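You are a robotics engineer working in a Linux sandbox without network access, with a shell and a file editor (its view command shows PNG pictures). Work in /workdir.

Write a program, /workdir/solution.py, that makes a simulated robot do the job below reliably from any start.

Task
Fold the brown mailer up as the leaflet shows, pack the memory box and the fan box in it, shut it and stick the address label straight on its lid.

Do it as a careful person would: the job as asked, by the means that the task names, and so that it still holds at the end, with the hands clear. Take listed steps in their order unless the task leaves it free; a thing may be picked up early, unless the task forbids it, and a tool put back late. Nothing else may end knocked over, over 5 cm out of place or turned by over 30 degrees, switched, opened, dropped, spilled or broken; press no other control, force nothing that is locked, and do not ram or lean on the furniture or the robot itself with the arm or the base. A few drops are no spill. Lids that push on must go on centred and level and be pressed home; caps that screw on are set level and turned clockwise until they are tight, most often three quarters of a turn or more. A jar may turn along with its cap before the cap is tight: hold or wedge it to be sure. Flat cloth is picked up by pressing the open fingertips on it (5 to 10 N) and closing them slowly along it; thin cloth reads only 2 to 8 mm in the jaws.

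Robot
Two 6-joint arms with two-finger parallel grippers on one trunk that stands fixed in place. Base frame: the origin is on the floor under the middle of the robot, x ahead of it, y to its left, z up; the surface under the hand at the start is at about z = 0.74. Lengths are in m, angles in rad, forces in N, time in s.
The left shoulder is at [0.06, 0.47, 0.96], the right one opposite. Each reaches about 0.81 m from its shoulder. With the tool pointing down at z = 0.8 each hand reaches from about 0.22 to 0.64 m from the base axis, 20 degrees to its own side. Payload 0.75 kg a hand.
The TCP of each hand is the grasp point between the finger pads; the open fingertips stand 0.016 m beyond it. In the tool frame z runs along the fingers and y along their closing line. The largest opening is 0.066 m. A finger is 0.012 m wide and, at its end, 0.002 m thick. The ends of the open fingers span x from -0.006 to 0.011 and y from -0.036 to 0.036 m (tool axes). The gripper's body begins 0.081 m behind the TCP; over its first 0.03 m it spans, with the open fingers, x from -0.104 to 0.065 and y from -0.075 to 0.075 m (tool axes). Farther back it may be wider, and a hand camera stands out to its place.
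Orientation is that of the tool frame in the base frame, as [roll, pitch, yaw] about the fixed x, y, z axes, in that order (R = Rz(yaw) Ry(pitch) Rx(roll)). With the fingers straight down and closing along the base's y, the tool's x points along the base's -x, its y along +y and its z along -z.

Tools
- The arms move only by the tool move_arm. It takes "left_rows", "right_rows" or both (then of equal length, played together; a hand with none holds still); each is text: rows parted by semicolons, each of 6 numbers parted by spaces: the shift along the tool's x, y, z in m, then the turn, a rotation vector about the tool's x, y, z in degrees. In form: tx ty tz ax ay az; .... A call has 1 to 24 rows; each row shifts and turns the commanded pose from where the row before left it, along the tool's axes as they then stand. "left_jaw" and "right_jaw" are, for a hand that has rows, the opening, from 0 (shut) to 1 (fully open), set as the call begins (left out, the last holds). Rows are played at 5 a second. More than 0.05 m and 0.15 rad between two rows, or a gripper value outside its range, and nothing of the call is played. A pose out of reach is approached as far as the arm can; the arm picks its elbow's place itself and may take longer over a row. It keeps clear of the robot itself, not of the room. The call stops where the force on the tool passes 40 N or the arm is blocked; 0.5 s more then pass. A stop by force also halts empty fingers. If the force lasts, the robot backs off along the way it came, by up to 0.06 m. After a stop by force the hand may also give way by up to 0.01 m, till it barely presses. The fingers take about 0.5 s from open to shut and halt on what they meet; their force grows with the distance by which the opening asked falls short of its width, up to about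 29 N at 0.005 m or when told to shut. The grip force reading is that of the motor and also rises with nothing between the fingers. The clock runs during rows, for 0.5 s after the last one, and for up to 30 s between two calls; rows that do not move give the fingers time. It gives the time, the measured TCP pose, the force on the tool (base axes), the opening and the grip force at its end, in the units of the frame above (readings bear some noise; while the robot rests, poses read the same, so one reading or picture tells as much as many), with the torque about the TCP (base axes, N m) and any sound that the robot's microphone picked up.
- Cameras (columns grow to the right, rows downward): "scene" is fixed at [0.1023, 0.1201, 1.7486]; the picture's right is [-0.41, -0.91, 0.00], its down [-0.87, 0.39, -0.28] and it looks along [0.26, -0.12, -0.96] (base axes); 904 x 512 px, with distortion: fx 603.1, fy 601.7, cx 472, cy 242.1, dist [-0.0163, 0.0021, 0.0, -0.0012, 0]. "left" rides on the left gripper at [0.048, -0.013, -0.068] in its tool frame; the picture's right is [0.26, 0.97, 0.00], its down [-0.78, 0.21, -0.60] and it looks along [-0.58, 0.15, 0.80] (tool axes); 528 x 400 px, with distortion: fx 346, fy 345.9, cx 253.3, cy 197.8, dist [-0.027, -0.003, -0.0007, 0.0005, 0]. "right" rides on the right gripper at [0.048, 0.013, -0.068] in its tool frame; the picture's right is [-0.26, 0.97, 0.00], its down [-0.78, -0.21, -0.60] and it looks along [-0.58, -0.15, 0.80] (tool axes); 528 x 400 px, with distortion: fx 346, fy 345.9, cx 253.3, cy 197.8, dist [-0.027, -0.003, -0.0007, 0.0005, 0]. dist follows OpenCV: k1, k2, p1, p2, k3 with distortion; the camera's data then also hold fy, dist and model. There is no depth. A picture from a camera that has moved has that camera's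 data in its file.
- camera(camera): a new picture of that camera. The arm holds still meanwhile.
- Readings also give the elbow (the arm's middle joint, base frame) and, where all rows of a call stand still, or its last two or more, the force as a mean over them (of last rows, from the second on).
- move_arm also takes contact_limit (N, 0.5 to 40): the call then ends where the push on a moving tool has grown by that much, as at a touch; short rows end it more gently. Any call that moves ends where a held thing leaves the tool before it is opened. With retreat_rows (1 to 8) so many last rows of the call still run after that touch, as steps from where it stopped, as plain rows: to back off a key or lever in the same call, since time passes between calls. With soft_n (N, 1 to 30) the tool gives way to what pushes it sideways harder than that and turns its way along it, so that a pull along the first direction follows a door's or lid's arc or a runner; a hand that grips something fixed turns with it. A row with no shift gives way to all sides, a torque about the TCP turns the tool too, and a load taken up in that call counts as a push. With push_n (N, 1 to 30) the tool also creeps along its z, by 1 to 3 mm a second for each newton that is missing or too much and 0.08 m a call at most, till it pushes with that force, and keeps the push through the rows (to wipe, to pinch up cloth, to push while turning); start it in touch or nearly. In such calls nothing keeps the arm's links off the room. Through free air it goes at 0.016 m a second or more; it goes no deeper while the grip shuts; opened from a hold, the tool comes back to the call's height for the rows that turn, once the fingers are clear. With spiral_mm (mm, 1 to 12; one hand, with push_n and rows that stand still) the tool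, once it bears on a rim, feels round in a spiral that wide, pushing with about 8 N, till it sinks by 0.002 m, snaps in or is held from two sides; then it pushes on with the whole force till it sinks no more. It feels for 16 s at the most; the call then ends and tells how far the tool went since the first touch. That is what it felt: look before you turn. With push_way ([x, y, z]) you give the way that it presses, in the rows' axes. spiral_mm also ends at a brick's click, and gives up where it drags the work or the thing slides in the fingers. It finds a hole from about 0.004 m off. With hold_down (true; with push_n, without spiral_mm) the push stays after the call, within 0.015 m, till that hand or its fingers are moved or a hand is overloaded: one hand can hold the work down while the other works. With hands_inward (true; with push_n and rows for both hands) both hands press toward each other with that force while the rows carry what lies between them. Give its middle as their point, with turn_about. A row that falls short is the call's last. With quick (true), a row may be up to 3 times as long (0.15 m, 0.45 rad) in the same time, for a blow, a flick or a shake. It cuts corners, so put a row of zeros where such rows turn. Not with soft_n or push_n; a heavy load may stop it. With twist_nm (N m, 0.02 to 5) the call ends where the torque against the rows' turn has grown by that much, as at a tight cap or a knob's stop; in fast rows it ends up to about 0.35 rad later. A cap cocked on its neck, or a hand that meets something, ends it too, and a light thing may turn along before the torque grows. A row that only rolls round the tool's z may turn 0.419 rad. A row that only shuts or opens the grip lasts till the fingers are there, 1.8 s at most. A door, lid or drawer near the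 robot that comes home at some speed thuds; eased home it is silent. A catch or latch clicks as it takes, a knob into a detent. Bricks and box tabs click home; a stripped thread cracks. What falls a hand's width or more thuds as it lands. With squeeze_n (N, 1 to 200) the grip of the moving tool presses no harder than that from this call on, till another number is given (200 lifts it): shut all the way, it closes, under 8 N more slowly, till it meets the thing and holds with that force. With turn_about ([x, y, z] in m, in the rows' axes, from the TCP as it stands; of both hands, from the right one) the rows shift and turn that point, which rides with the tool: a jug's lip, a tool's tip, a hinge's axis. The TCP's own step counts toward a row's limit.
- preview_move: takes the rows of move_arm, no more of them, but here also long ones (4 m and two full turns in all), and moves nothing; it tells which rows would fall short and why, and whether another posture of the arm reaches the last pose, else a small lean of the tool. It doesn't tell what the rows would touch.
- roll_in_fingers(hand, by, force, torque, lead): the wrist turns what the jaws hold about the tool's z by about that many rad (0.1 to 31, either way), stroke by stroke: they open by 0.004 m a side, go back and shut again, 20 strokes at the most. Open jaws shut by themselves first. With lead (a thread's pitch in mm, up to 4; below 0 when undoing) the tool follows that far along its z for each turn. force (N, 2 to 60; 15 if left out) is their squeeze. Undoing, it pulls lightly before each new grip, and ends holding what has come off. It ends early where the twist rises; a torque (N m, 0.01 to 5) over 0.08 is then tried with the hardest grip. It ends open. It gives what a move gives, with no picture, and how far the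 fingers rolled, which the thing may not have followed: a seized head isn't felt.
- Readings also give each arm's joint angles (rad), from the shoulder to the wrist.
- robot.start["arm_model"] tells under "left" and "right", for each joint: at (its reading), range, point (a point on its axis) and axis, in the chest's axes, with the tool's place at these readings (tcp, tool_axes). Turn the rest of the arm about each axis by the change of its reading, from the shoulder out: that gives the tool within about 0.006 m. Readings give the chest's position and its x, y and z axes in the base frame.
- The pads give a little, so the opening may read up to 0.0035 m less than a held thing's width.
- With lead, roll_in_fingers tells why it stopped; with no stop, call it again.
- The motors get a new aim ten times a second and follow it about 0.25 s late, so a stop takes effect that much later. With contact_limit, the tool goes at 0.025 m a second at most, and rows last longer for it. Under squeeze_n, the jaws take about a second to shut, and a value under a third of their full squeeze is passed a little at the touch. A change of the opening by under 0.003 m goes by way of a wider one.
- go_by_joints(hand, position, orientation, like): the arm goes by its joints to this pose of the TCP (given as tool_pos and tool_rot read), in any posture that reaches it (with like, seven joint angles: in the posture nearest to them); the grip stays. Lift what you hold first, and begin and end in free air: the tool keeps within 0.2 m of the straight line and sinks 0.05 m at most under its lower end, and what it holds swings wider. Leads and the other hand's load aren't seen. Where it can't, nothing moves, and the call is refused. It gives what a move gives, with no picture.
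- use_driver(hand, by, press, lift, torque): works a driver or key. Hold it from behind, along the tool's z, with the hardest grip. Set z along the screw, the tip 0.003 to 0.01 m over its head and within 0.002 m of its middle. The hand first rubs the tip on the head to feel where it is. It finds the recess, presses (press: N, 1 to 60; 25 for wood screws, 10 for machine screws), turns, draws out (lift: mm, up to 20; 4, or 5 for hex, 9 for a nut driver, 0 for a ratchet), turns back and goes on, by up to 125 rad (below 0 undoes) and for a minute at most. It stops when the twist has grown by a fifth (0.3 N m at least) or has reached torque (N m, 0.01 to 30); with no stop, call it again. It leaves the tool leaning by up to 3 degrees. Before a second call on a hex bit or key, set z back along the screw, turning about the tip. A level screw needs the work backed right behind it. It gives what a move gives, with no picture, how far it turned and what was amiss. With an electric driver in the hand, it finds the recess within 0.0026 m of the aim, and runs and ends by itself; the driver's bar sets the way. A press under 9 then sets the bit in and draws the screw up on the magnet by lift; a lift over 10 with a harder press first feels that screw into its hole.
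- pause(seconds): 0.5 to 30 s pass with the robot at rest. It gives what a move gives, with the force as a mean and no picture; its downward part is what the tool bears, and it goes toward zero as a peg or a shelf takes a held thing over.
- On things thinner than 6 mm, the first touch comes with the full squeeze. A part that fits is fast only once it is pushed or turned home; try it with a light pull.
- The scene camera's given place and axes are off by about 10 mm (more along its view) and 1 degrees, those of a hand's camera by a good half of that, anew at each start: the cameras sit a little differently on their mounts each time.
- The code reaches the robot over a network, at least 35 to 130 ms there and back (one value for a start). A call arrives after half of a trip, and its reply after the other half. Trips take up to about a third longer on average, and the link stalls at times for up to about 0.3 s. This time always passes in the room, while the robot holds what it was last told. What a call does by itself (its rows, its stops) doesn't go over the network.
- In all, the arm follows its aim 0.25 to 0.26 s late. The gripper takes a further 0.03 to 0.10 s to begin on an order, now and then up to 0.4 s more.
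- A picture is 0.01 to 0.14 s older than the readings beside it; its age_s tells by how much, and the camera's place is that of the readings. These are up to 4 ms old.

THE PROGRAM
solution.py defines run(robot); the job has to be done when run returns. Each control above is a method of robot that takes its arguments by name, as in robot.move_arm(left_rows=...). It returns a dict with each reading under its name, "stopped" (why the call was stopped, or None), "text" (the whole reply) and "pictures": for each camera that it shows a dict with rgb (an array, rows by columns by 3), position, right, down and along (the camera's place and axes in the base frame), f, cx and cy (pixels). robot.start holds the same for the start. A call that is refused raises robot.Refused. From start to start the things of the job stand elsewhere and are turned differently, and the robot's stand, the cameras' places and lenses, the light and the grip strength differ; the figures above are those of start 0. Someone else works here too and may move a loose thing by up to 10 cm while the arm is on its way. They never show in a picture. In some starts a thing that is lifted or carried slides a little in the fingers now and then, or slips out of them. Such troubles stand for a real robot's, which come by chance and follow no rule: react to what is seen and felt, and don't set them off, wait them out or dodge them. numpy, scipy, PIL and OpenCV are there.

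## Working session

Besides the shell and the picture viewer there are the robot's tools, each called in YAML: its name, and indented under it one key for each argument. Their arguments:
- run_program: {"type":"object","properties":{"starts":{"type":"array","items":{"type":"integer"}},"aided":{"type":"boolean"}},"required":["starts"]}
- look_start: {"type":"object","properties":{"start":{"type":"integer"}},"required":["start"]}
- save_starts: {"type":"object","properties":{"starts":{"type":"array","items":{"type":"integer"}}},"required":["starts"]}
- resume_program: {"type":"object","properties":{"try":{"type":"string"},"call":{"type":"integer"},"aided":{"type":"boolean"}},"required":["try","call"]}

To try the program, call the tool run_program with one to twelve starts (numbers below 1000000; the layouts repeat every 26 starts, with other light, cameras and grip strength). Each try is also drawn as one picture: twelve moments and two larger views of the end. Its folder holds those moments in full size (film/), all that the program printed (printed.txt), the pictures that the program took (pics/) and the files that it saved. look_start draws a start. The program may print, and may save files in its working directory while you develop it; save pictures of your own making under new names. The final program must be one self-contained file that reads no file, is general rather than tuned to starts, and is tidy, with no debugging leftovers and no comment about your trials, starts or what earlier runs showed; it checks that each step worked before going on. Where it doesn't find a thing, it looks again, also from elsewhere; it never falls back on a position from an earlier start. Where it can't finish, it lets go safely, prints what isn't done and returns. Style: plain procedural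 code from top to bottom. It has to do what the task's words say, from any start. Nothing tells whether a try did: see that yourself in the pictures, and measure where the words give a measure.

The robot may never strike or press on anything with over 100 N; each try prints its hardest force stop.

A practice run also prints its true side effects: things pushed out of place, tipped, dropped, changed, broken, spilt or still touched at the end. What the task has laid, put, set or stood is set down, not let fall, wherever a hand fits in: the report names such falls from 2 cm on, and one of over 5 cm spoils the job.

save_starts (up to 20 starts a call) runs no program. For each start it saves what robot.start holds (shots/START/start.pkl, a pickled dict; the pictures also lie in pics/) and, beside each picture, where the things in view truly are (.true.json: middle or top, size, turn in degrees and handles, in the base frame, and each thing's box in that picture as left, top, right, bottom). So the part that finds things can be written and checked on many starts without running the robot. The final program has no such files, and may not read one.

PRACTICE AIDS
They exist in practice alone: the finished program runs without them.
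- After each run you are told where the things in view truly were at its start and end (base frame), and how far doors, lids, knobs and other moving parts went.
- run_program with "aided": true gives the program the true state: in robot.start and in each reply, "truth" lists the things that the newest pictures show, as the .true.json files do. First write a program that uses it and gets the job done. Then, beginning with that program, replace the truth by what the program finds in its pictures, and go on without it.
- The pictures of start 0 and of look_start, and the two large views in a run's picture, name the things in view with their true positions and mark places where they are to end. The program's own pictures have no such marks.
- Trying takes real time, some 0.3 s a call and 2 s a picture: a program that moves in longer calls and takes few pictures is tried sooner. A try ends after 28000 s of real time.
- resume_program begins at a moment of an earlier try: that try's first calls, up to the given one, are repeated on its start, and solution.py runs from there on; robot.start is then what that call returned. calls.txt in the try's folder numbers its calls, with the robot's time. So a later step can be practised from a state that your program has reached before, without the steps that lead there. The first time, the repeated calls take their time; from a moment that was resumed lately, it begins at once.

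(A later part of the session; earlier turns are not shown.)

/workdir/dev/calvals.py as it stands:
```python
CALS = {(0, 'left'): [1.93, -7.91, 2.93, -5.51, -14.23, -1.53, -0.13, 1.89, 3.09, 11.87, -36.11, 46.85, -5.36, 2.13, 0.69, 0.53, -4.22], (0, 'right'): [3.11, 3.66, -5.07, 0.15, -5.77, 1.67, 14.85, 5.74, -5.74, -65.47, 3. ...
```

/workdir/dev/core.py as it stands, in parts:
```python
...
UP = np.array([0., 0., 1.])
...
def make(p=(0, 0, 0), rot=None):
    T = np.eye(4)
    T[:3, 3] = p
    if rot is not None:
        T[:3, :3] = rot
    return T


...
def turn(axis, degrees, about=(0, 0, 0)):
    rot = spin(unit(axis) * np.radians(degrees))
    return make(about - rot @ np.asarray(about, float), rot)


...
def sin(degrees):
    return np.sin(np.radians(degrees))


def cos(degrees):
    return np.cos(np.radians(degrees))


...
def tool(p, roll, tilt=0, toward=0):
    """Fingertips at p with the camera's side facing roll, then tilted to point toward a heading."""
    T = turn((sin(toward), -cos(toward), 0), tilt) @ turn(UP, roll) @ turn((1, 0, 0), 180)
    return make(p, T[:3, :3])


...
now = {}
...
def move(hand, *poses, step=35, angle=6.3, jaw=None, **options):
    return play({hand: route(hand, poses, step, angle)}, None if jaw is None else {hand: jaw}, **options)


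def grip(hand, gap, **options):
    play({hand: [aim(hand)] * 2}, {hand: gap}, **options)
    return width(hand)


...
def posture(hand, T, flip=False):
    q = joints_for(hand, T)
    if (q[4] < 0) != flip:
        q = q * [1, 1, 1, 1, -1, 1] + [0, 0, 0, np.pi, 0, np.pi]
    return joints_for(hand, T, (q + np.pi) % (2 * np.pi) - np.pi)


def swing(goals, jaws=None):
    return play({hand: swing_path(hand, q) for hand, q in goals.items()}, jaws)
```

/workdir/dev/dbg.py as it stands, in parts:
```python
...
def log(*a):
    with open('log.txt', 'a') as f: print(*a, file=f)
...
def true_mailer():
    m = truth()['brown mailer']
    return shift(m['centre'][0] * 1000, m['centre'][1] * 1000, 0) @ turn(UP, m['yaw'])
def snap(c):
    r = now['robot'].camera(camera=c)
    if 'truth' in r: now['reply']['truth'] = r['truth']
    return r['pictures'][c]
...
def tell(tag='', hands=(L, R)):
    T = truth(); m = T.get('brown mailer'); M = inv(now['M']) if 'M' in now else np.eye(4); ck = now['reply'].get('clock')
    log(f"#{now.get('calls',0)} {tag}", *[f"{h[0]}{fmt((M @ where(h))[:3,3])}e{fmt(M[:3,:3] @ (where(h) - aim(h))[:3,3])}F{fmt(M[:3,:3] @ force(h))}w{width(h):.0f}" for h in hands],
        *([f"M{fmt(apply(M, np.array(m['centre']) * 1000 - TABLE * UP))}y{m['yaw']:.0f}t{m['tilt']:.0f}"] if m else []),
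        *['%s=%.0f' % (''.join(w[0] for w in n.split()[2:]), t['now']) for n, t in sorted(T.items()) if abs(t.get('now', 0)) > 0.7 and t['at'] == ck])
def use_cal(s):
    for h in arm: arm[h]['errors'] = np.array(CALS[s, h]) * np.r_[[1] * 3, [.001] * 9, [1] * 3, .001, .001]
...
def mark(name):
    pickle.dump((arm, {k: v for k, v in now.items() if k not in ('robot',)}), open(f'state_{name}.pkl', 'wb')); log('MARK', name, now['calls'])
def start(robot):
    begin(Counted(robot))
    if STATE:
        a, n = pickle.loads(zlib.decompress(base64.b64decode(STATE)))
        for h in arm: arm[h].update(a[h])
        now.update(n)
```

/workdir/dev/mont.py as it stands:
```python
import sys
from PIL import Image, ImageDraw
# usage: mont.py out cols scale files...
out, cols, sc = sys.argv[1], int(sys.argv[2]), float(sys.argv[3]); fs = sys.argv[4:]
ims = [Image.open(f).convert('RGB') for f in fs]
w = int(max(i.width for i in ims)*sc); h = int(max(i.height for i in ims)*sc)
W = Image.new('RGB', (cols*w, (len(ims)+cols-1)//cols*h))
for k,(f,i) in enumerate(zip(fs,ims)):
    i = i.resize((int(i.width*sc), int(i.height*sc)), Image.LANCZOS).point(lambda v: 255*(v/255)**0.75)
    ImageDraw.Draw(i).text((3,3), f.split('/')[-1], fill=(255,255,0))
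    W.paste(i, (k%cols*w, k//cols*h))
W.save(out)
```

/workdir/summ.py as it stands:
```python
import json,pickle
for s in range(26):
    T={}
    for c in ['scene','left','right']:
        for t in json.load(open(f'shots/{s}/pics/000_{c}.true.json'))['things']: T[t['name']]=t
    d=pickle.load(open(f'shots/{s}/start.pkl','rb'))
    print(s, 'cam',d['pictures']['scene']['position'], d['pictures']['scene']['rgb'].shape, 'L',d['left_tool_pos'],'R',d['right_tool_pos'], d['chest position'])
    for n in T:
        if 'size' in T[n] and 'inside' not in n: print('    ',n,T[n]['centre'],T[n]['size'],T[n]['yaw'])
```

View /workdir/start0/pics/000_scene.png

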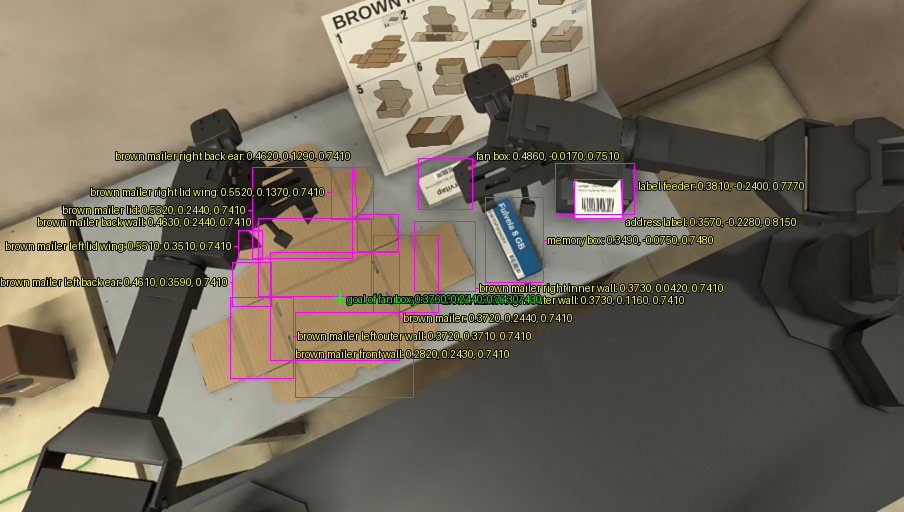

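View /workdir/runs/010_start0/film.png

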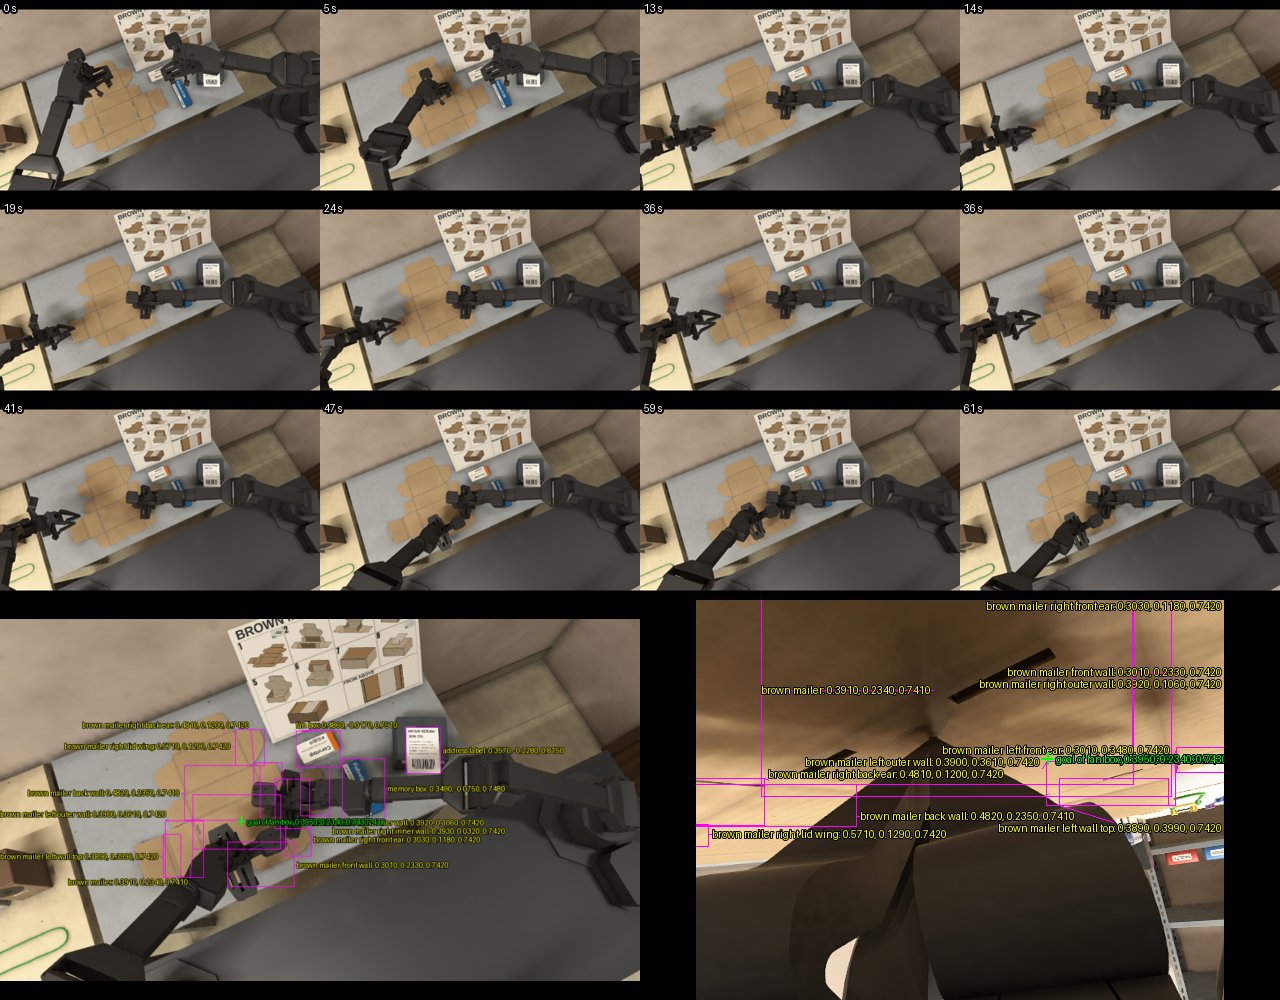

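```bash
cd /workdir && python3 summ.py; python3 -c "
import json
T={}
for c in ['scene','left','right']:
    for t in json.load(open(f'shots/0/pics/000_{c}.true.json'))['things']: T[t['name']]=t
for t in T.values(): print({k:v for k,v in t.items() if k!='box'})
"; cat dev/flatfit.py dev/calfit3.py
```

```text
0 cam [0.1023 0.1201 1.7486] (512, 904, 3) L [0.4342, 0.2425, 0.9903] R [0.3456, -0.0658, 1.0073] [0.0001, -0.0001, 0.96]
     brown mailer [0.372, 0.244, 0.741] [0.186, 0.113, 0.003] -90.0
     memory box [0.349, -0.075, 0.748] [0.14, 0.046, 0.017] 179.0
     fan box [0.486, -0.017, 0.751] [0.095, 0.052, 0.022] 91.0
     address label [0.357, -0.228, 0.815] [0.076, 0.114, 0.0] -115.0
     label feeder [0.381, -0.24, 0.777] [0.12, 0.118, 0.075] -115.0
1 cam [ 0.0821 -0.0555  1.7725] (512, 904, 3) L [0.3886, 0.2329, 1.0424] R [0.325, -0.1374, 1.0379] [-0.0001, 0.0, 0.9599]
     brown mailer [0.364, 0.248, 0.741] [0.186, 0.113, 0.003] -72.0
     memory box [0.339, -0.088, 0.748] [0.14, 0.046, 0.017] -11.0
     fan box [0.404, -0.174, 0.751] [0.095, 0.052, 0.022] 10.0
     address label [0.389, -0.307, 0.815] [0.076, 0.114, 0.0] -99.0
     label feeder [0.414, -0.311, 0.777] [0.12, 0.118, 0.075] -99.0
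     mailer leaflet [0.603, -0.158, 0.873] [0.42, 0.193, 0.265] -88.0
2 cam [0.1615 0.4202 1.7964] (512, 904, 3) L [0.2999, 0.4024, 1.0349] R [0.2853, 0.018, 0.945] [0.0, -0.0, 0.9599]
     brown mailer [0.467, 0.465, 0.741] [0.186, 0.113, 0.003] -115.0
     memory box [0.49, 0.183, 0.748] [0.14, 0.046, 0.017] 59.0
     fan box [0.455, 0.036, 0.751] [0.095, 0.052, 0.022] 28.0
     address label [0.409, -0.125, 0.815] [0.076, 0.114, 0.0] -90.0
     label feeder [0.435, -0.125, 0.777] [0.12, 0.118, 0.075] -90.0
3 cam [ 0.1365 -0.1313  1.755 ] (512, 904, 3) L [0.3955, 0.272, 0.9983] R [0.2804, -0.0658, 1.0688] [0.0, -0.0002, 0.9598]
     brown mailer [0.366, 0.288, 0.741] [0.186, 0.113, 0.003] -98.0
     memory box [0.394, -0.054, 0.748] [0.14, 0.046, 0.017] 11.0
     fan box [0.432, -0.137, 0.751] [0.095, 0.052, 0.022] -2.0
     address label [0.365, -0.246, 0.815] [0.076, 0.114, 0.0] -85.0
4 cam [ 0.1579 -0.1107  1.7141] (512, 904, 3) L [0.3465, 0.2347, 1.0743] R [0.3463, -0.0608, 1.0207] [0.0001, 0.0, 0.9599]
     brown mailer [0.346, 0.212, 0.741] [0.186, 0.113, 0.003] -74.0
     memory box [0.476, -0.024, 0.748] [0.14, 0.046, 0.017] -115.0
     fan box [0.322, -0.039, 0.751] [0.095, 0.052, 0.022] -88.0
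     address label [0.425, -0.197, 0.815] [0.076, 0.114, 0.0] -103.0
     label feeder [0.451, -0.203, 0.777] [0.12, 0.118, 0.075] -103.0
     mailer leaflet [0.639, -0.085, 0.873] [0.42, 0.193, 0.265] -90.0
5 cam [-0.9553  2.3193  1.7365] (512, 904, 3) L [0.3314, 0.1228, 1.0015] R [0.333, -0.116, 0.9849] [-0.0002, -0.0002, 0.9601]
     brown mailer [0.384, 0.199, 0.741] [0.186, 0.113, 0.003] -90.0
     memory box [0.37, -0.095, 0.748] [0.14, 0.046, 0.017] 172.0
     fan box [0.366, -0.207, 0.751] [0.095, 0.052, 0.022] -177.0
     address label [0.323, -0.324, 0.815] [0.076, 0.114, 0.0] -87.0
     mailer leaflet [0.572, -0.164, 0.873] [0.42, 0.193, 0.265] -92.0
     label feeder [0.349, -0.323, 0.777] [0.12, 0.118, 0.075] -87.0
6 cam [-0.1589  1.0369  2.135 ] (512, 904, 3) L [0.3205, 0.1491, 1.0015] R [0.3871, -0.1532, 0.9785] [0.0001, 0.0, 0.96]
     brown mailer [0.408, 0.241, 0.741] [0.186, 0.113, 0.003] -68.0
     memory box [0.493, -0.076, 0.748] [0.14, 0.046, 0.017] -44.0
     fan box [0.365, -0.134, 0.751] [0.095, 0.052, 0.022] 62.0
     address label [0.419, -0.287, 0.815] [0.076, 0.114, 0.0] -128.0
     label feeder [0.439, -0.303, 0.777] [0.12, 0.118, 0.075] -128.0
     mailer leaflet [0.686, -0.153, 0.873] [0.42, 0.193, 0.265] -91.0
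7 cam [ 0.0725 -0.3085  1.6326] (512, 904, 3) L [0.3867, 0.4354, 1.0086] R [0.3496, -0.0373, 1.0192] [0.0001, -0.0001, 0.96]
     brown mailer [0.473, 0.372, 0.741] [0.186, 0.113, 0.003] -47.0
     memory box [0.388, 0.113, 0.748] [0.14, 0.046, 0.017] -60.0
     fan box [0.354, -0.068, 0.751] [0.095, 0.052, 0.022] 174.0
     address label [0.415, -0.206, 0.815] [0.076, 0.114, 0.0] -98.0
     label feeder [0.44, -0.21, 0.777] [0.12, 0.118, 0.075] -98.0
8 cam [-0.3079 -0.9159  1.2447] (512, 904, 3) L [0.4415, 0.3198, 1.0354] R [0.2871, -0.0269, 1.0445] [0.0, -0.0001, 0.9599]
     brown mailer [0.467, 0.271, 0.741] [0.186, 0.113, 0.003] -20.0
     memory box [0.332, 0.123, 0.748] [0.14, 0.046, 0.017] -8.0
     fan box [0.409, -0.127, 0.751] [0.095, 0.052, 0.022] 44.0
     address label [0.337, -0.274, 0.815] [0.076, 0.114, 0.0] -84.0
9 cam [0.1319 0.0969 1.7921] (512, 904, 3) L [0.4383, 0.3987, 1.009] R [0.3509, -0.0068, 0.9865] [-0.0001, -0.0001, 0.9599]
     brown mailer [0.406, 0.35, 0.741] [0.186, 0.113, 0.003] -65.0
     memory box [0.517, -0.026, 0.748] [0.14, 0.046, 0.017] -107.0
     fan box [0.379, 0.068, 0.751] [0.095, 0.052, 0.022] -88.0
     address label [0.401, -0.208, 0.815] [0.076, 0.114, 0.0] -73.0
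     label feeder [0.426, -0.201, 0.777] [0.12, 0.118, 0.075] -73.0
10 cam [-0.4131  1.0322  2.0831] (512, 904, 3) L [0.366, 0.4119, 0.9882] R [0.2858, 0.0169, 0.9455] [0.0001, 0.0, 0.9602]
     brown mailer [0.4, 0.376, 0.741] [0.186, 0.113, 0.003] -106.0
     memory box [0.443, 0.029, 0.748] [0.14, 0.046, 0.017] 96.0
     fan box [0.33, 0.029, 0.751] [0.095, 0.052, 0.022] 84.0
     address label [0.406, -0.157, 0.815] [0.076, 0.114, 0.0] -91.0
     label feeder [0.432, -0.158, 0.777] [0.12, 0.118, 0.075] -91.0
11 cam [-0.2282 -0.479   1.7634] (512, 904, 3) L [0.3377, 0.4563, 1.0019] R [0.287, -0.0092, 1.0376] [0.0001, -0.0001, 0.9601]
     brown mailer [0.388, 0.398, 0.741] [0.186, 0.113, 0.003] -84.0
     memory box [0.396, 0.076, 0.748] [0.14, 0.046, 0.017] -2.0
     fan box [0.319, -0.003, 0.751] [0.095, 0.052, 0.022] -7.0
     address label [0.411, -0.163, 0.815] [0.076, 0.114, 0.0] -78.0
     label feeder [0.436, -0.158, 0.777] [0.12, 0.118, 0.075] -78.0
12 cam [ 0.1349 -0.2203  1.734 ] (512, 904, 3) L [0.3088, 0.1732, 1.0733] R [0.2671, -0.1104, 1.0753] [-0.0003, -0.0002, 0.9599]
     brown mailer [0.314, 0.224, 0.741] [0.186, 0.113, 0.003] -87.0
     memory box [0.409, -0.04, 0.748] [0.14, 0.046, 0.017] -161.0
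     fan box [0.406, -0.139, 0.751] [0.095, 0.052, 0.022] -8.0
     address label [0.331, -0.268, 0.815] [0.076, 0.114, 0.0] -101.0
     label feeder [0.356, -0.272, 0.777] [0.12, 0.118, 0.075] -101.0
13 cam [ 0.0042 -0.8294  1.6018] (512, 904, 3) L [0.3369, 0.2484, 1.0772] R [0.3504, -0.0164, 0.9713] [-0.0, -0.0, 0.96]
     brown mailer [0.327, 0.325, 0.741] [0.186, 0.113, 0.003] -94.0
     memory box [0.404, 0.026, 0.748] [0.14, 0.046, 0.017] -175.0
     fan box [0.343, -0.111, 0.751] [0.095, 0.052, 0.022] 111.0
     address label [0.437, -0.23, 0.815] [0.076, 0.114, 0.0] -91.0
     label feeder [0.463, -0.23, 0.777] [0.12, 0.118, 0.075] -91.0
     mailer leaflet [0.639, -0.085, 0.873] [0.42, 0.193, 0.265] -90.0
14 cam [ 0.0878 -0.1606  1.748 ] (512, 904, 3) L [0.3889, 0.2254, 1.004] R [0.3194, -0.15, 1.0225] [0.0001, 0.0001, 0.96]
     brown mailer [0.364, 0.23, 0.741] [0.186, 0.113, 0.003] -73.0
     memory box [0.393, -0.115, 0.748] [0.14, 0.046, 0.017] 10.0
     fan box [0.329, -0.204, 0.751] [0.095, 0.052, 0.022] 174.0
     address label [0.404, -0.319, 0.815] [0.076, 0.114, 0.0] -91.0
15 cam [-0.192   0.9759  2.2846] (512, 904, 3) L [0.3533, 0.3898, 1.0545] R [0.3502, -0.0045, 0.9654] [-0.0002, -0.0002, 0.9599]
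     brown mailer [0.359, 0.376, 0.741] [0.186, 0.113, 0.003] -85.0
     memory box [0.349, 0.031, 0.748] [0.14, 0.046, 0.017] 137.0
     fan box [0.313, -0.13, 0.751] [0.095, 0.052, 0.022] -176.0
     address label [0.345, -0.279, 0.815] [0.076, 0.114, 0.0] -94.0
     mailer leaflet [0.57, -0.139, 0.873] [0.42, 0.193, 0.265] -97.0
     label feeder [0.371, -0.28, 0.777] [0.12, 0.118, 0.075] -94.0
16 cam [ 0.0377 -0.0126  2.071 ] (512, 904, 3) L [0.3931, 0.3092, 1.0702] R [0.2859, -0.0293, 1.0492] [-0.0001, 0.0001, 0.96]
     brown mailer [0.455, 0.312, 0.741] [0.186, 0.113, 0.003] -78.0
     memory box [0.524, -0.037, 0.748] [0.14, 0.046, 0.017] 112.0
     fan box [0.369, 0.006, 0.751] [0.095, 0.052, 0.022] 124.0
     address label [0.476, -0.197, 0.815] [0.076, 0.114, 0.0] -104.0
17 cam [-0.3403 -1.0442  1.8351] (512, 904, 3) L [0.3146, 0.1624, 1.0566] R [0.3369, -0.1025, 0.9867] [0.0001, 0.0001, 0.9599]
     brown mailer [0.418, 0.257, 0.741] [0.186, 0.113, 0.003] -78.0
     memory box [0.375, -0.024, 0.748] [0.14, 0.046, 0.017] -9.0
     fan box [0.352, -0.138, 0.751] [0.095, 0.052, 0.022] 154.0
     address label [0.38, -0.269, 0.815] [0.076, 0.114, 0.0] -83.0
     label feeder [0.405, -0.266, 0.777] [0.12, 0.118, 0.075] -83.0
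     mailer leaflet [0.617, -0.139, 0.873] [0.42, 0.193, 0.265] -96.0
18 cam [-0.3063  1.4686  1.7513] (512, 904, 3) L [0.3435, 0.339, 0.9943] R [0.3476, -0.0538, 0.9795] [0.0002, 0.0001, 0.96]
     brown mailer [0.399, 0.343, 0.741] [0.186, 0.113, 0.003] -84.0
     memory box [0.37, 0.027, 0.748] [0.14, 0.046, 0.017] -4.0
     fan box [0.372, -0.126, 0.751] [0.095, 0.052, 0.022] 169.0
     address label [0.316, -0.264, 0.815] [0.076, 0.114, 0.0] -89.0
     mailer leaflet [0.566, -0.133, 0.873] [0.42, 0.193, 0.265] -91.0
     label feeder [0.342, -0.263, 0.777] [0.12, 0.118, 0.075] -89.0
19 cam [-0.2403  0.896   2.2646] (512, 904, 3) L [0.4173, 0.2943, 0.9981] R [0.2874, -0.0119, 1.0448] [-0.0, 0.0001, 0.9599]
     brown mailer [0.434, 0.33, 0.741] [0.186, 0.113, 0.003] -93.0
     memory box [0.386, 0.031, 0.748] [0.14, 0.046, 0.017] 16.0
     fan box [0.453, -0.097, 0.751] [0.095, 0.052, 0.022] 169.0
     address label [0.394, -0.218, 0.815] [0.076, 0.114, 0.0] -86.0
20 cam [ 0.0902 -0.1941  1.7321] (512, 904, 3) L [0.3888, 0.1513, 0.9768] R [0.2654, -0.1155, 1.0693] [-0.0001, 0.0001, 0.9601]
     brown mailer [0.356, 0.236, 0.741] [0.186, 0.113, 0.003] -77.0
     memory box [0.28, -0.25, 0.748] [0.14, 0.046, 0.017] -92.0
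     fan box [0.374, -0.142, 0.751] [0.095, 0.052, 0.022] 2.0
     address label [0.374, -0.315, 0.815] [0.076, 0.114, 0.0] -100.0
21 cam [ 0.1299 -0.2867  1.6526] (512, 904, 3) L [0.2634, 0.404, 1.0737] R [0.2809, 0.0514, 0.9445] [-0.0001, 0.0001, 0.96]
     brown mailer [0.353, 0.404, 0.741] [0.186, 0.113, 0.003] -97.0
     memory box [0.347, 0.097, 0.748] [0.14, 0.046, 0.017] -171.0
     fan box [0.327, -0.018, 0.751] [0.095, 0.052, 0.022] -156.0
     address label [0.342, -0.154, 0.815] [0.076, 0.114, 0.0] -78.0
     label feeder [0.367, -0.148, 0.777] [0.12, 0.118, 0.075] -78.0
     mailer leaflet [0.622, -0.022, 0.873] [0.42, 0.193, 0.265] -88.0
22 cam [ 0.1078 -0.0187  1.7761] (512, 904, 3) L [0.4595, 0.3592, 0.9768] R [0.3359, -0.1073, 0.9967] [-0.0, 0.0001, 0.9599]
     brown mailer [0.404, 0.285, 0.741] [0.186, 0.113, 0.003] -58.0
     memory box [0.356, -0.013, 0.748] [0.14, 0.046, 0.017] -111.0
     fan box [0.316, -0.151, 0.751] [0.095, 0.052, 0.022] -1.0
     address label [0.386, -0.273, 0.815] [0.076, 0.114, 0.0] -93.0
     label feeder [0.412, -0.274, 0.777] [0.12, 0.118, 0.075] -93.0
23 cam [-0.0174  0.2605  2.0807] (512, 904, 3) L [0.3773, 0.2928, 0.9964] R [0.2841, -0.05, 1.0753] [-0.0, 0.0001, 0.96]
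     brown mailer [0.391, 0.336, 0.741] [0.186, 0.113, 0.003] -102.0
     memory box [0.496, -0.046, 0.748] [0.14, 0.046, 0.017] -89.0
     fan box [0.394, -0.017, 0.751] [0.095, 0.052, 0.022] 61.0
     address label [0.44, -0.218, 0.815] [0.076, 0.114, 0.0] -100.0
24 cam [-0.0551  0.0655  2.035 ] (512, 904, 3) L [0.4165, 0.3258, 0.9741] R [0.3394, -0.092, 0.9825] [0.0001, 0.0001, 0.9601]
     brown mailer [0.417, 0.27, 0.741] [0.186, 0.113, 0.003] -67.0
     memory box [0.383, -0.01, 0.748] [0.14, 0.046, 0.017] 140.0
     fan box [0.524, -0.045, 0.751] [0.095, 0.052, 0.022] 158.0
     address label [0.417, -0.179, 0.815] [0.076, 0.114, 0.0] -87.0
     label feeder [0.443, -0.178, 0.777] [0.12, 0.118, 0.075] -87.0
25 cam [ 0.1352 -0.0466  1.7951] (512, 904, 3) L [0.3945, 0.2428, 1.0394] R [0.3179, -0.154, 1.0369] [-0.0, -0.0001, 0.96]
     brown mailer [0.404, 0.244, 0.741] [0.186, 0.113, 0.003] -95.0
     memory box [0.479, -0.156, 0.748] [0.14, 0.046, 0.017] 93.0
     fan box [0.366, -0.147, 0.751] [0.095, 0.052, 0.022] 158.0
     address label [0.395, -0.305, 0.815] [0.076, 0.114, 0.0] -93.0
     label feeder [0.42, -0.306, 0.777] [0.12, 0.118, 0.075] -93.0
{'name': 'brown mailer', 'centre': [0.372, 0.244, 0.741], 'size': [0.186, 0.113, 0.003], 'yaw': -90.0, 'tilt': 0, 'foot_top_z': [0.74, 0.743]}
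{'name': 'memory box', 'centre': [0.349, -0.075, 0.748], 'size': [0.14, 0.046, 0.017], 'yaw': 179.0, 'tilt': 0, 'foot_top_z': [0.74, 0.757]}
{'name': 'brown mailer inside', 'top': [0.376, 0.244, 0.743], 'size': [0.142, 0.086], 'yaw': -90.0}
{'name': 'fan box', 'centre': [0.486, -0.017, 0.751], 'size': [0.095, 0.052, 0.022], 'yaw': 91.0, 'tilt': 0, 'foot_top_z': [0.74, 0.762]}
{'name': 'address label', 'centre': [0.357, -0.228, 0.815], 'size': [0.076, 0.114, 0.0], 'yaw': -115.0, 'tilt': 0, 'foot_top_z': [0.814, 0.816]}
{'name': 'brown mailer back wall', 'centre': [0.463, 0.244, 0.741], 'moves': 'turns', 'axis': [0.0, -1.0, 0.0], 'pivot': [0.429, 0.244, 0.741], 'now': -0.0, 'shut_open': [90.0, 0.0]}
{'name': 'brown mailer right back ear', 'centre': [0.462, 0.129, 0.741], 'handles': [[0.458, 0.109, 0.741]], 'moves': 'turns', 'axis': [-1.0, 0.0, 0.0], 'pivot': [0.464, 0.154, 0.741], 'now': 0.0, 'shut_open': [90.0, 0.0]}
{'name': 'brown mailer lid', 'centre': [0.552, 0.244, 0.741], 'moves': 'turns', 'axis': [0.0, -1.0, 0.0], 'pivot': [0.497, 0.244, 0.741], 'now': -0.0, 'shut_open': [90.0, 0.0]}
{'name': 'brown mailer left back ear', 'centre': [0.461, 0.359, 0.741], 'handles': [[0.457, 0.378, 0.741]], 'moves': 'turns', 'axis': [1.0, 0.0, 0.0], 'pivot': [0.463, 0.334, 0.741], 'now': 0.0, 'shut_open': [90.0, 0.0]}
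{'name': 'brown mailer right outer wall', 'centre': [0.373, 0.116, 0.741], 'moves': 'turns', 'axis': [-1.0, 0.0, 0.0], 'pivot': [0.373, 0.15, 0.741], 'now': -0.0, 'shut_open': [90.0, 0.0]}
{'name': 'brown mailer right inner wall', 'centre': [0.373, 0.042, 0.741], 'handles': [[0.373, 0.016, 0.741]], 'moves': 'turns', 'axis': [-1.0, 0.0, 0.0], 'pivot': [0.373, 0.075, 0.741], 'now': 0.0, 'shut_open': [90.0, 0.0]}
{'name': 'brown mailer left outer wall', 'centre': [0.372, 0.371, 0.741], 'moves': 'turns', 'axis': [1.0, 0.0, 0.0], 'pivot': [0.372, 0.337, 0.741], 'now': -0.0, 'shut_open': [90.0, 0.0]}
{'name': 'brown mailer front wall', 'centre': [0.282, 0.243, 0.741], 'moves': 'turns', 'axis': [0.0, 1.0, 0.0], 'pivot': [0.316, 0.243, 0.741], 'now': 0.0, 'shut_open': [90.0, 0.0]}
{'name': 'label feeder', 'centre': [0.381, -0.24, 0.777], 'size': [0.12, 0.118, 0.075], 'yaw': -115.0, 'tilt': 0, 'foot_top_z': [0.74, 0.815]}
{'name': 'brown mailer right lid wing', 'centre': [0.552, 0.137, 0.741], 'handles': [[0.563, 0.111, 0.741]], 'moves': 'turns', 'axis': [-1.0, 0.0, 0.0], 'pivot': [0.55, 0.162, 0.741], 'now': 0.0, 'shut_open': [90.0, 0.0]}
{'name': 'brown mailer left lid wing', 'centre': [0.551, 0.351, 0.741], 'handles': [[0.562, 0.377, 0.741]], 'moves': 'turns', 'axis': [1.0, 0.0, 0.0], 'pivot': [0.55, 0.326, 0.741], 'now': 0.0, 'shut_open': [90.0, 0.0]}
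import numpy as np, cv2, pickle, sys
from scipy.spatial.transform import Rotation as Rot
from scipy.optimize import least_squares
from scipy.ndimage import map_coordinates
np.set_printoptions(precision=2, suppress=True, linewidth=160)
def proj(pic,c,R,P):
    q=(P-c)@R; z=np.maximum(q[:,2],1); x=np.clip(q[:,0]/z,-1.3,1.3); y=np.clip(q[:,1]/z,-1.3,1.3); k1,k2,p1,p2,_=pic['dist']; r=x*x+y*y; d=1+k1*r+k2*r*r
    return np.c_[pic['f']*(x*d+2*p1*x*y+p2*(r+2*x*x))+pic['cx'], pic['fy']*(y*d+p1*(r+2*y*y)+2*p2*x*y)+pic['cy']]
chains=[[(0,-113.9),(5.5,-115.4),(9.3,-119.3),(10.8,-124.5),(90,-124.5)],[(90,-122.5),(118,-120.6),(142.5,-106.4),(142.5,-62.5),(139.5,-59.5)],[(143,-58),(161.3,-58)],[(161.3,-54),(234,-50.8),(234,-39)],[(234,-20),(234,20)],[(234,39),(234,50.8),(161.3,54)],[(161.3,58),(143,58)],[(139.5,59.5),(142.5,62.5),(142.5,106.4),(118,120.6),(90,122.5)],
 [(92,128.6),(102,133),(112.1,140.4),(122.1,150.4),(133.5,164),(141.5,175),(141.5,207.3),(82,228.4),(82,234)],[(77.2,234),(77.2,277),(75.7,284),(71.5,290.5),(65,294.8),(58,296.3),(0,296.3)]]+[[(84.4,a),(84.4,b),(89,b),(89,a),(84.4,a)] for a,b in ((-41.3,-17.5),(17.5,41.3))]
P0=[];N0=[]
for sg in (1,-1):
  for ch in chains:
    ch=np.array(ch,float)
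    for a,b in zip(ch,ch[1:]):
        l=np.linalg.norm(b-a); d=(b-a)/l
        for t in np.arange(1.5,l-1,3): p=a+d*t; P0.append((p[0]*sg,p[1],3)); N0.append((d[1]*sg,-d[0],0))
ne=len(P0)
for sg in (1,-1):
    for u,v0,v1 in [(93.3,-12,12),(90,62,118),(90,-118,-62),(82,132,226)]:
        for v in np.arange(v0,v1,4): P0.append((u*sg,v,3));N0.append((1,0,0))
for v in (-56.5,56.5,124.7,234):
    for u in np.arange(-74,75,4): P0.append((u,v,3));N0.append((0,1,0))
P0=np.array(P0,float);N0=np.array(N0,float)
def fit(pic,c0,R0):
    im=pic['rgb'].astype(np.float32); g=cv2.GaussianBlur((im[...,0]-im[...,2])/(im.sum(2)+30),(0,0),.7)
    lum=cv2.GaussianBlur(np.log(im.sum(2)+10),(0,0),1.0)
    dark=(im.sum(2)<0.5*np.percentile(im.sum(2),80)).astype(np.uint8); dark=cv2.dilate(cv2.erode(dark,np.ones((7,7))),np.ones((15,15)))
    gb=np.where(dark,np.nan,cv2.GaussianBlur(g,(0,0),1.5)); best=(-1,)
    sh=np.stack(np.meshgrid(np.arange(-70,71,4),np.arange(-70,71,4)),-1).reshape(-1,1,2)
    for a in np.radians(np.arange(-8,8.1,2)):
        R=R0@Rot.from_rotvec([0,0,a]).as_matrix()
        v=[map_coordinates(gb,(proj(pic,c0,R,(P0+k*N0)[:ne:2])+sh)[...,::-1].transpose(2,0,1),order=0,cval=np.nan) for k in (-4,4)]
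        sc=np.nansum(np.clip(v[0]-v[1],-.08,.08),1); k=sc.argmax()
        if sc[k]>best[0]: best=(sc[k],R@Rot.from_rotvec([sh[k,0,1]/400,-sh[k,0,0]/400,0]).as_matrix())
    x=np.r_[0,0,0,Rot.from_matrix(best[1]@R0.T).as_rotvec()]
    for rng in [16,10,6,4,3,2]:
        c=c0+x[:3]; R=Rot.from_rotvec(x[3:]).as_matrix()@R0
        P=P0.copy();N=N0; P[:ne,2]=np.where(((c-P)*N).sum(1)>0,0,3)[:ne]
        a=proj(pic,c,R,P); b=proj(pic,c,R,P+np.c_[-N[:,1],N[:,0],N[:,2]])-a; n=np.c_[b[:,1],-b[:,0]]; n/=np.linalg.norm(n,axis=1)[:,None]+1e-9
        n*=np.sign(((proj(pic,c,R,P+N)-a)*n).sum(1))[:,None]
        s=np.arange(-rng-3,rng+3.01,0.25); q=a[:,None]+s[None,:,None]*n[:,None]; q=[q[...,1],q[...,0]]
        v=map_coordinates(g,q,order=1,cval=np.nan); dk=map_coordinates(dark,q,order=0,cval=1); w=map_coordinates(lum,q,order=1,cval=np.nan)
        d=np.nan_to_num(np.r_[(v[:,8:-16]-v[:,16:-8])[:ne],(w[:,:-24]+w[:,24:]-2*w[:,12:-12])[ne:]])*(1-dk[:,12:-12]); k=d.argmax(1); ok=d.max(1)>0.03
        tgt=a+s[12:-12][k][:,None]*n; wt=np.where(P[:,2]>0,1,.4)[ok]
        f=lambda x: np.r_[wt*((proj(pic,c0+x[:3],Rot.from_rotvec(x[3:]).as_matrix()@R0,P[ok])-tgt[ok])*n[ok]).sum(1), x[:3]/30*rng/3, x[3:]/0.2*rng/3]
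        r=least_squares(f,x,loss='cauchy',f_scale=rng/4,x_scale=[1,1,1,.005,.005,.005]); x=r.x
    return c0+x[:3],Rot.from_rotvec(x[3:]).as_matrix()@R0,r.jac.T@r.jac,(abs(r.fun)<1).sum(),np.median(abs(r.fun))
if __name__=='__main__':
  for s in (0,1,25):
    L=pickle.load(open(f'runs/006_start{s}/log.pkl','rb')); m=L[0]['truth'][0]
    RB=Rot.from_euler('z',m['yaw'],degrees=True).as_matrix(); tB=np.r_[m['centre'][:2],.74]*1000; O=[]
    for l in L:
        pic=l['pic']; R0=Rot.from_matrix(np.column_stack([pic['right'],pic['down'],pic['along']])).as_matrix(); c0=pic['position']*1000
        c,R,H,n,md=fit(pic,RB.T@(c0-tB),RB.T@R0); B=np.kron(np.eye(2),RB)
        O.append(dict(h=l['cam'],r=l['r'],lead=l['lead'][l['cam']],c0=c0,R0=R0,c=RB@c+tB,R=RB@R,H=B@H@B.T,n=n,md=md,tB=tB))
    print(s,[(int(o['n']),round(float(o['md']),1)) for o in O]); pickle.dump(O,open(f'/tmp/cal{s}.pkl','wb'))
exec(open('dev/calfit.py').read().split('for s in (0,1,25)')[0])
import cv2
from scipy.ndimage import map_coordinates
MC={'left':np.array([47.4,-12.6,-67.3]),'right':np.array([47.3,12.3,-68.1])}
MR={'left':Rot.from_rotvec([-31.15,-23.9,72.5],degrees=True).as_matrix(),'right':Rot.from_rotvec([-25.65,-33.3,100.8],degrees=True).as_matrix()}
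CAL={}
for s in (0,1,25):
  for h in ('left','right'):
    O=[o for o in pickle.load(open(f'/tmp/cal{s}.pkl','rb')) if o['h']==h]
    pics=[l['pic'] for l in pickle.load(open(f'runs/006_start{s}/log.pkl','rb')) if l['cam']==h]; pic=pics[0]
    g=np.median([p['rgb'].astype(np.float32).sum(2) for p in pics],0); t=cv2.threshold((g/3).astype(np.uint8),0,1,cv2.THRESH_OTSU+cv2.THRESH_BINARY_INV)[1]
    K=np.array([[pic['f'],0,pic['cx']],[0,pic['fy'],pic['cy']],[0,0,1]])
    for o in O:
        p=np.array(o['r'][h+'_tool_pos']); R=Rot.from_euler('xyz',o['r'][h+'_tool_rot']).as_matrix()
        o['q']=ik(h,p,R,joints(o['r'],h)); o['W']=np.linalg.cholesky(np.linalg.inv(np.linalg.inv(o['H'])*2+np.diag([.2]*3+[.001]*3)**2)).T
        o['qc']=None; Rc=o['R0']@MR[h].T; o['qc']=ik(h,(o['c0']-Rc@MC[h])/1000,Rc,o['q'])
    for key in ('q','qc'):
        sig=np.r_[[5]*3,[10]*3,[40]*6,[4]*3,5,5]
        def res(y,rep=False):
            x=y*sig; out=[];E=[]; sh=np.array([60,-470*SIDE[h],960])
            for o in O:
                p,R=fk(h,o[key]+x[6:12]/1000); p=p*1000
                Q=Rot.from_rotvec([x[15]/1000,x[16]/1000,0]).as_matrix(); p=Q@(p-sh)+sh+x[12:15]; R=Q@R
                c=p+R@(MC[h]+x[:3]); C=R@Rot.from_rotvec(x[3:6]/1000).as_matrix()@MR[h]
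                e=np.r_[c-o['c'],Rot.from_matrix(C@o['R'].T).as_rotvec()]; out.append(o['W']@e); E.append(np.r_[e[:3]+np.cross(e[3:],p+16*R[:,2]-c),R.T@e[3:]*1000])
            return np.array(E) if rep else np.r_[np.concatenate(out),y]
        r=least_squares(res,np.zeros(17),method='lm'); x=r.x*sig
        print(s,h,key,'cost %.0f'%r.cost,'rms',np.sqrt((res(r.x,1)**2).mean(0)),*(['mount',x[:6],'base',x[12:]] if key=='qc' else []))
    CAL[s,h]=x
    # finger silhouettes as rays in the tool frame
    c=MC[h]+x[:3]; C=Rot.from_rotvec(x[3:6]/1000).as_matrix()@MR[h]
    CAL[s,h,'img']=(g,c,C)
pickle.dump(CAL,open('dev/cal.pkl','wb'))
open('dev/calvals.py','w').write('CALS = '+repr({k:[round(float(a),2) for a in v] for k,v in CAL.items() if len(k)==2})+'\n')
# servo
for s in (0,25,1):
  for h in ('left','right'):
    A=[];B=[];Ld=[]
    for l in pickle.load(open(f'runs/006_start{s}/log.pkl','rb')):
        if l['cam']!=h: continue
        if any('reach' in k for k in l['r']): break
        q=ik(h,np.array(l['r'][h+'_tool_pos']),Rot.from_euler('xyz',l['r'][h+'_tool_rot']).as_matrix(),joints(l['r'],h)); B.append((q-ik(h,*l['cmd'][h],q))*1000); Ld.append(l['lead'][h]*1000/np.array([4.5, 12.5, 6.5, 3, 3, 8.5])); A.append(grav(h,q))
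    A,B,Ld=map(np.array,(A,B,Ld))
    for j in (1,2,3,4):
        X=np.c_[Ld[:,j],A[:,j]]
        c=np.linalg.lstsq(X,B[:,j],rcond=None)[0]; print(f'{s} {h[0]}{j} g {abs(A[:,j]).mean():.1f}',c,'sd %.1f'%np.std(B[:,j]-X@c),end=' | ')
    print()
d=pickle.load(open('shots/0/start.pkl','rb'))['pictures']['scene']
for px,z in [((300,447),.833),((700,257),.833),((70,202),.74),((575,42),.74),((688,232),.74),((172,452),.74)]:
    r=d['along']+d['right']*(px[0]-d['cx'])/d['f']+d['down']*(px[1]-d['cy'])/d['f']; print((d['position']+r*(z-d['position'][2])/r[2])*1000,end='')
```

```bash
cd /workdir && cat >> dev/dbg.py <<'E'
def which():
    if 'start' not in now: now['start'] = {0.4342: 0, 0.3886: 1, 0.3945: 25}[min((0.4342, 0.3886, 0.3945), key=lambda x: abs(x - now['reply']['left_tool_pos'][0]))]
    return now['start']
E
cat > dev/e6.py <<'E'
def run(robot):
    start(robot); s = which(); use_cal(s); M = now['M'] = true_mailer()
    down, sq = {0: (5, 5), 1: (7, 8), 25: (4, 0)}[s]
    def pinch(H, d, l, roll):
        M = now['M']; H = np.array(H, float); e = np.array([cos(d), sin(d), 0]); ax = np.cross(e, UP)
        P = lambda a, inw, z: M @ make(z * UP - inw * e) @ turn(ax, a, H) @ tool(H + e * (l + 3 - 33) + 1.5 * UP, roll, -2.6, d)
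        swing({L: posture(L, P(0, 0, 60))}, {L: 66}); move(L, P(0, 0, 8), step=20); move(L, P(0, 0, -down), step=4); tell('down', [L])
        if sq: move(L, P(0, 3, -down), step=0.6, jaw=0, squeeze_n=sq)
        else: move(L, P(0, 0.1, -down), step=0.06, jaw=54)
        tell('shut', [L])
        for a in (8, 20, 35, 50):
            move(L, P(a, 3 + a / 10, -down), angle=4); tell(a, [L])
        snap(L)
        move(L, P(50, -5, 5), jaw=66, squeeze_n=200, step=3); tell('open', [L]); move(L, P(50, -5, 60)); snap('scene'); tell('up', [L])
        M = now['M'] = true_mailer()
        G = lambda a, r, z=0: M @ make(z * UP) @ tool(H + r * (e * cos(a) + UP * sin(a)) + 1.5 * UP, roll, a - 90, d)
        move(L, G(55, 90)); move(L, G(55, 30), step=15); tell('around', [L]); grip(L, 0); tell('gripped', [L])
        return G
    G = pinch((-168, 0, 0), 180, 66, -90); mark('a')
    for z in (15, 30, 60, 0):
        move(L, G(55, 30, z), step=10); tell(('lift', z), [L])
    for a in (70, 90, 110):
        move(L, G(a, 30), jaw=0); tell(a, [L]); grip(L, 66); tell('free', [L]); grip(L, 0)
    grip(L, 66); move(L, G(100, 120)); snap('scene'); now['M'] = true_mailer(); mark('b')
    G = pinch((-30, -56.5, 0), -90, 68, 180); mark('c')
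    for a in (70, 90, 110, 125):
        move(L, G(a, 30), jaw=0); tell(a, [L]); grip(L, 66); tell('free', [L]); grip(L, 0)
E
dev/b e6 && for s in 0 1 25; do python3 dev/mock.py $s; done
cat > dev/r <<'E'
#!/bin/bash
# show the logs of the last run and make a montage of its pictures
cd /workdir; n=$(ls runs | tail -1 | cut -c1-3); for d in runs/${n}_*; do echo $d $(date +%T); cat $d/log.txt; done
python3 dev/mont.py /tmp/a.png ${1:-4} ${2:-0.7} $(ls runs/${n}_*/pics/*.png | grep -v '/000_' | grep -v scene)
E
```

```text
15:53:59
mock ok 68 s 5 pictures
mock ok 68 s 5 pictures
JUMP left [ 46.  14. 140. -73.  16.  12.] [ 44.  14. 137. -47.  17. -15.]
mock ok 66 s 5 pictures
```

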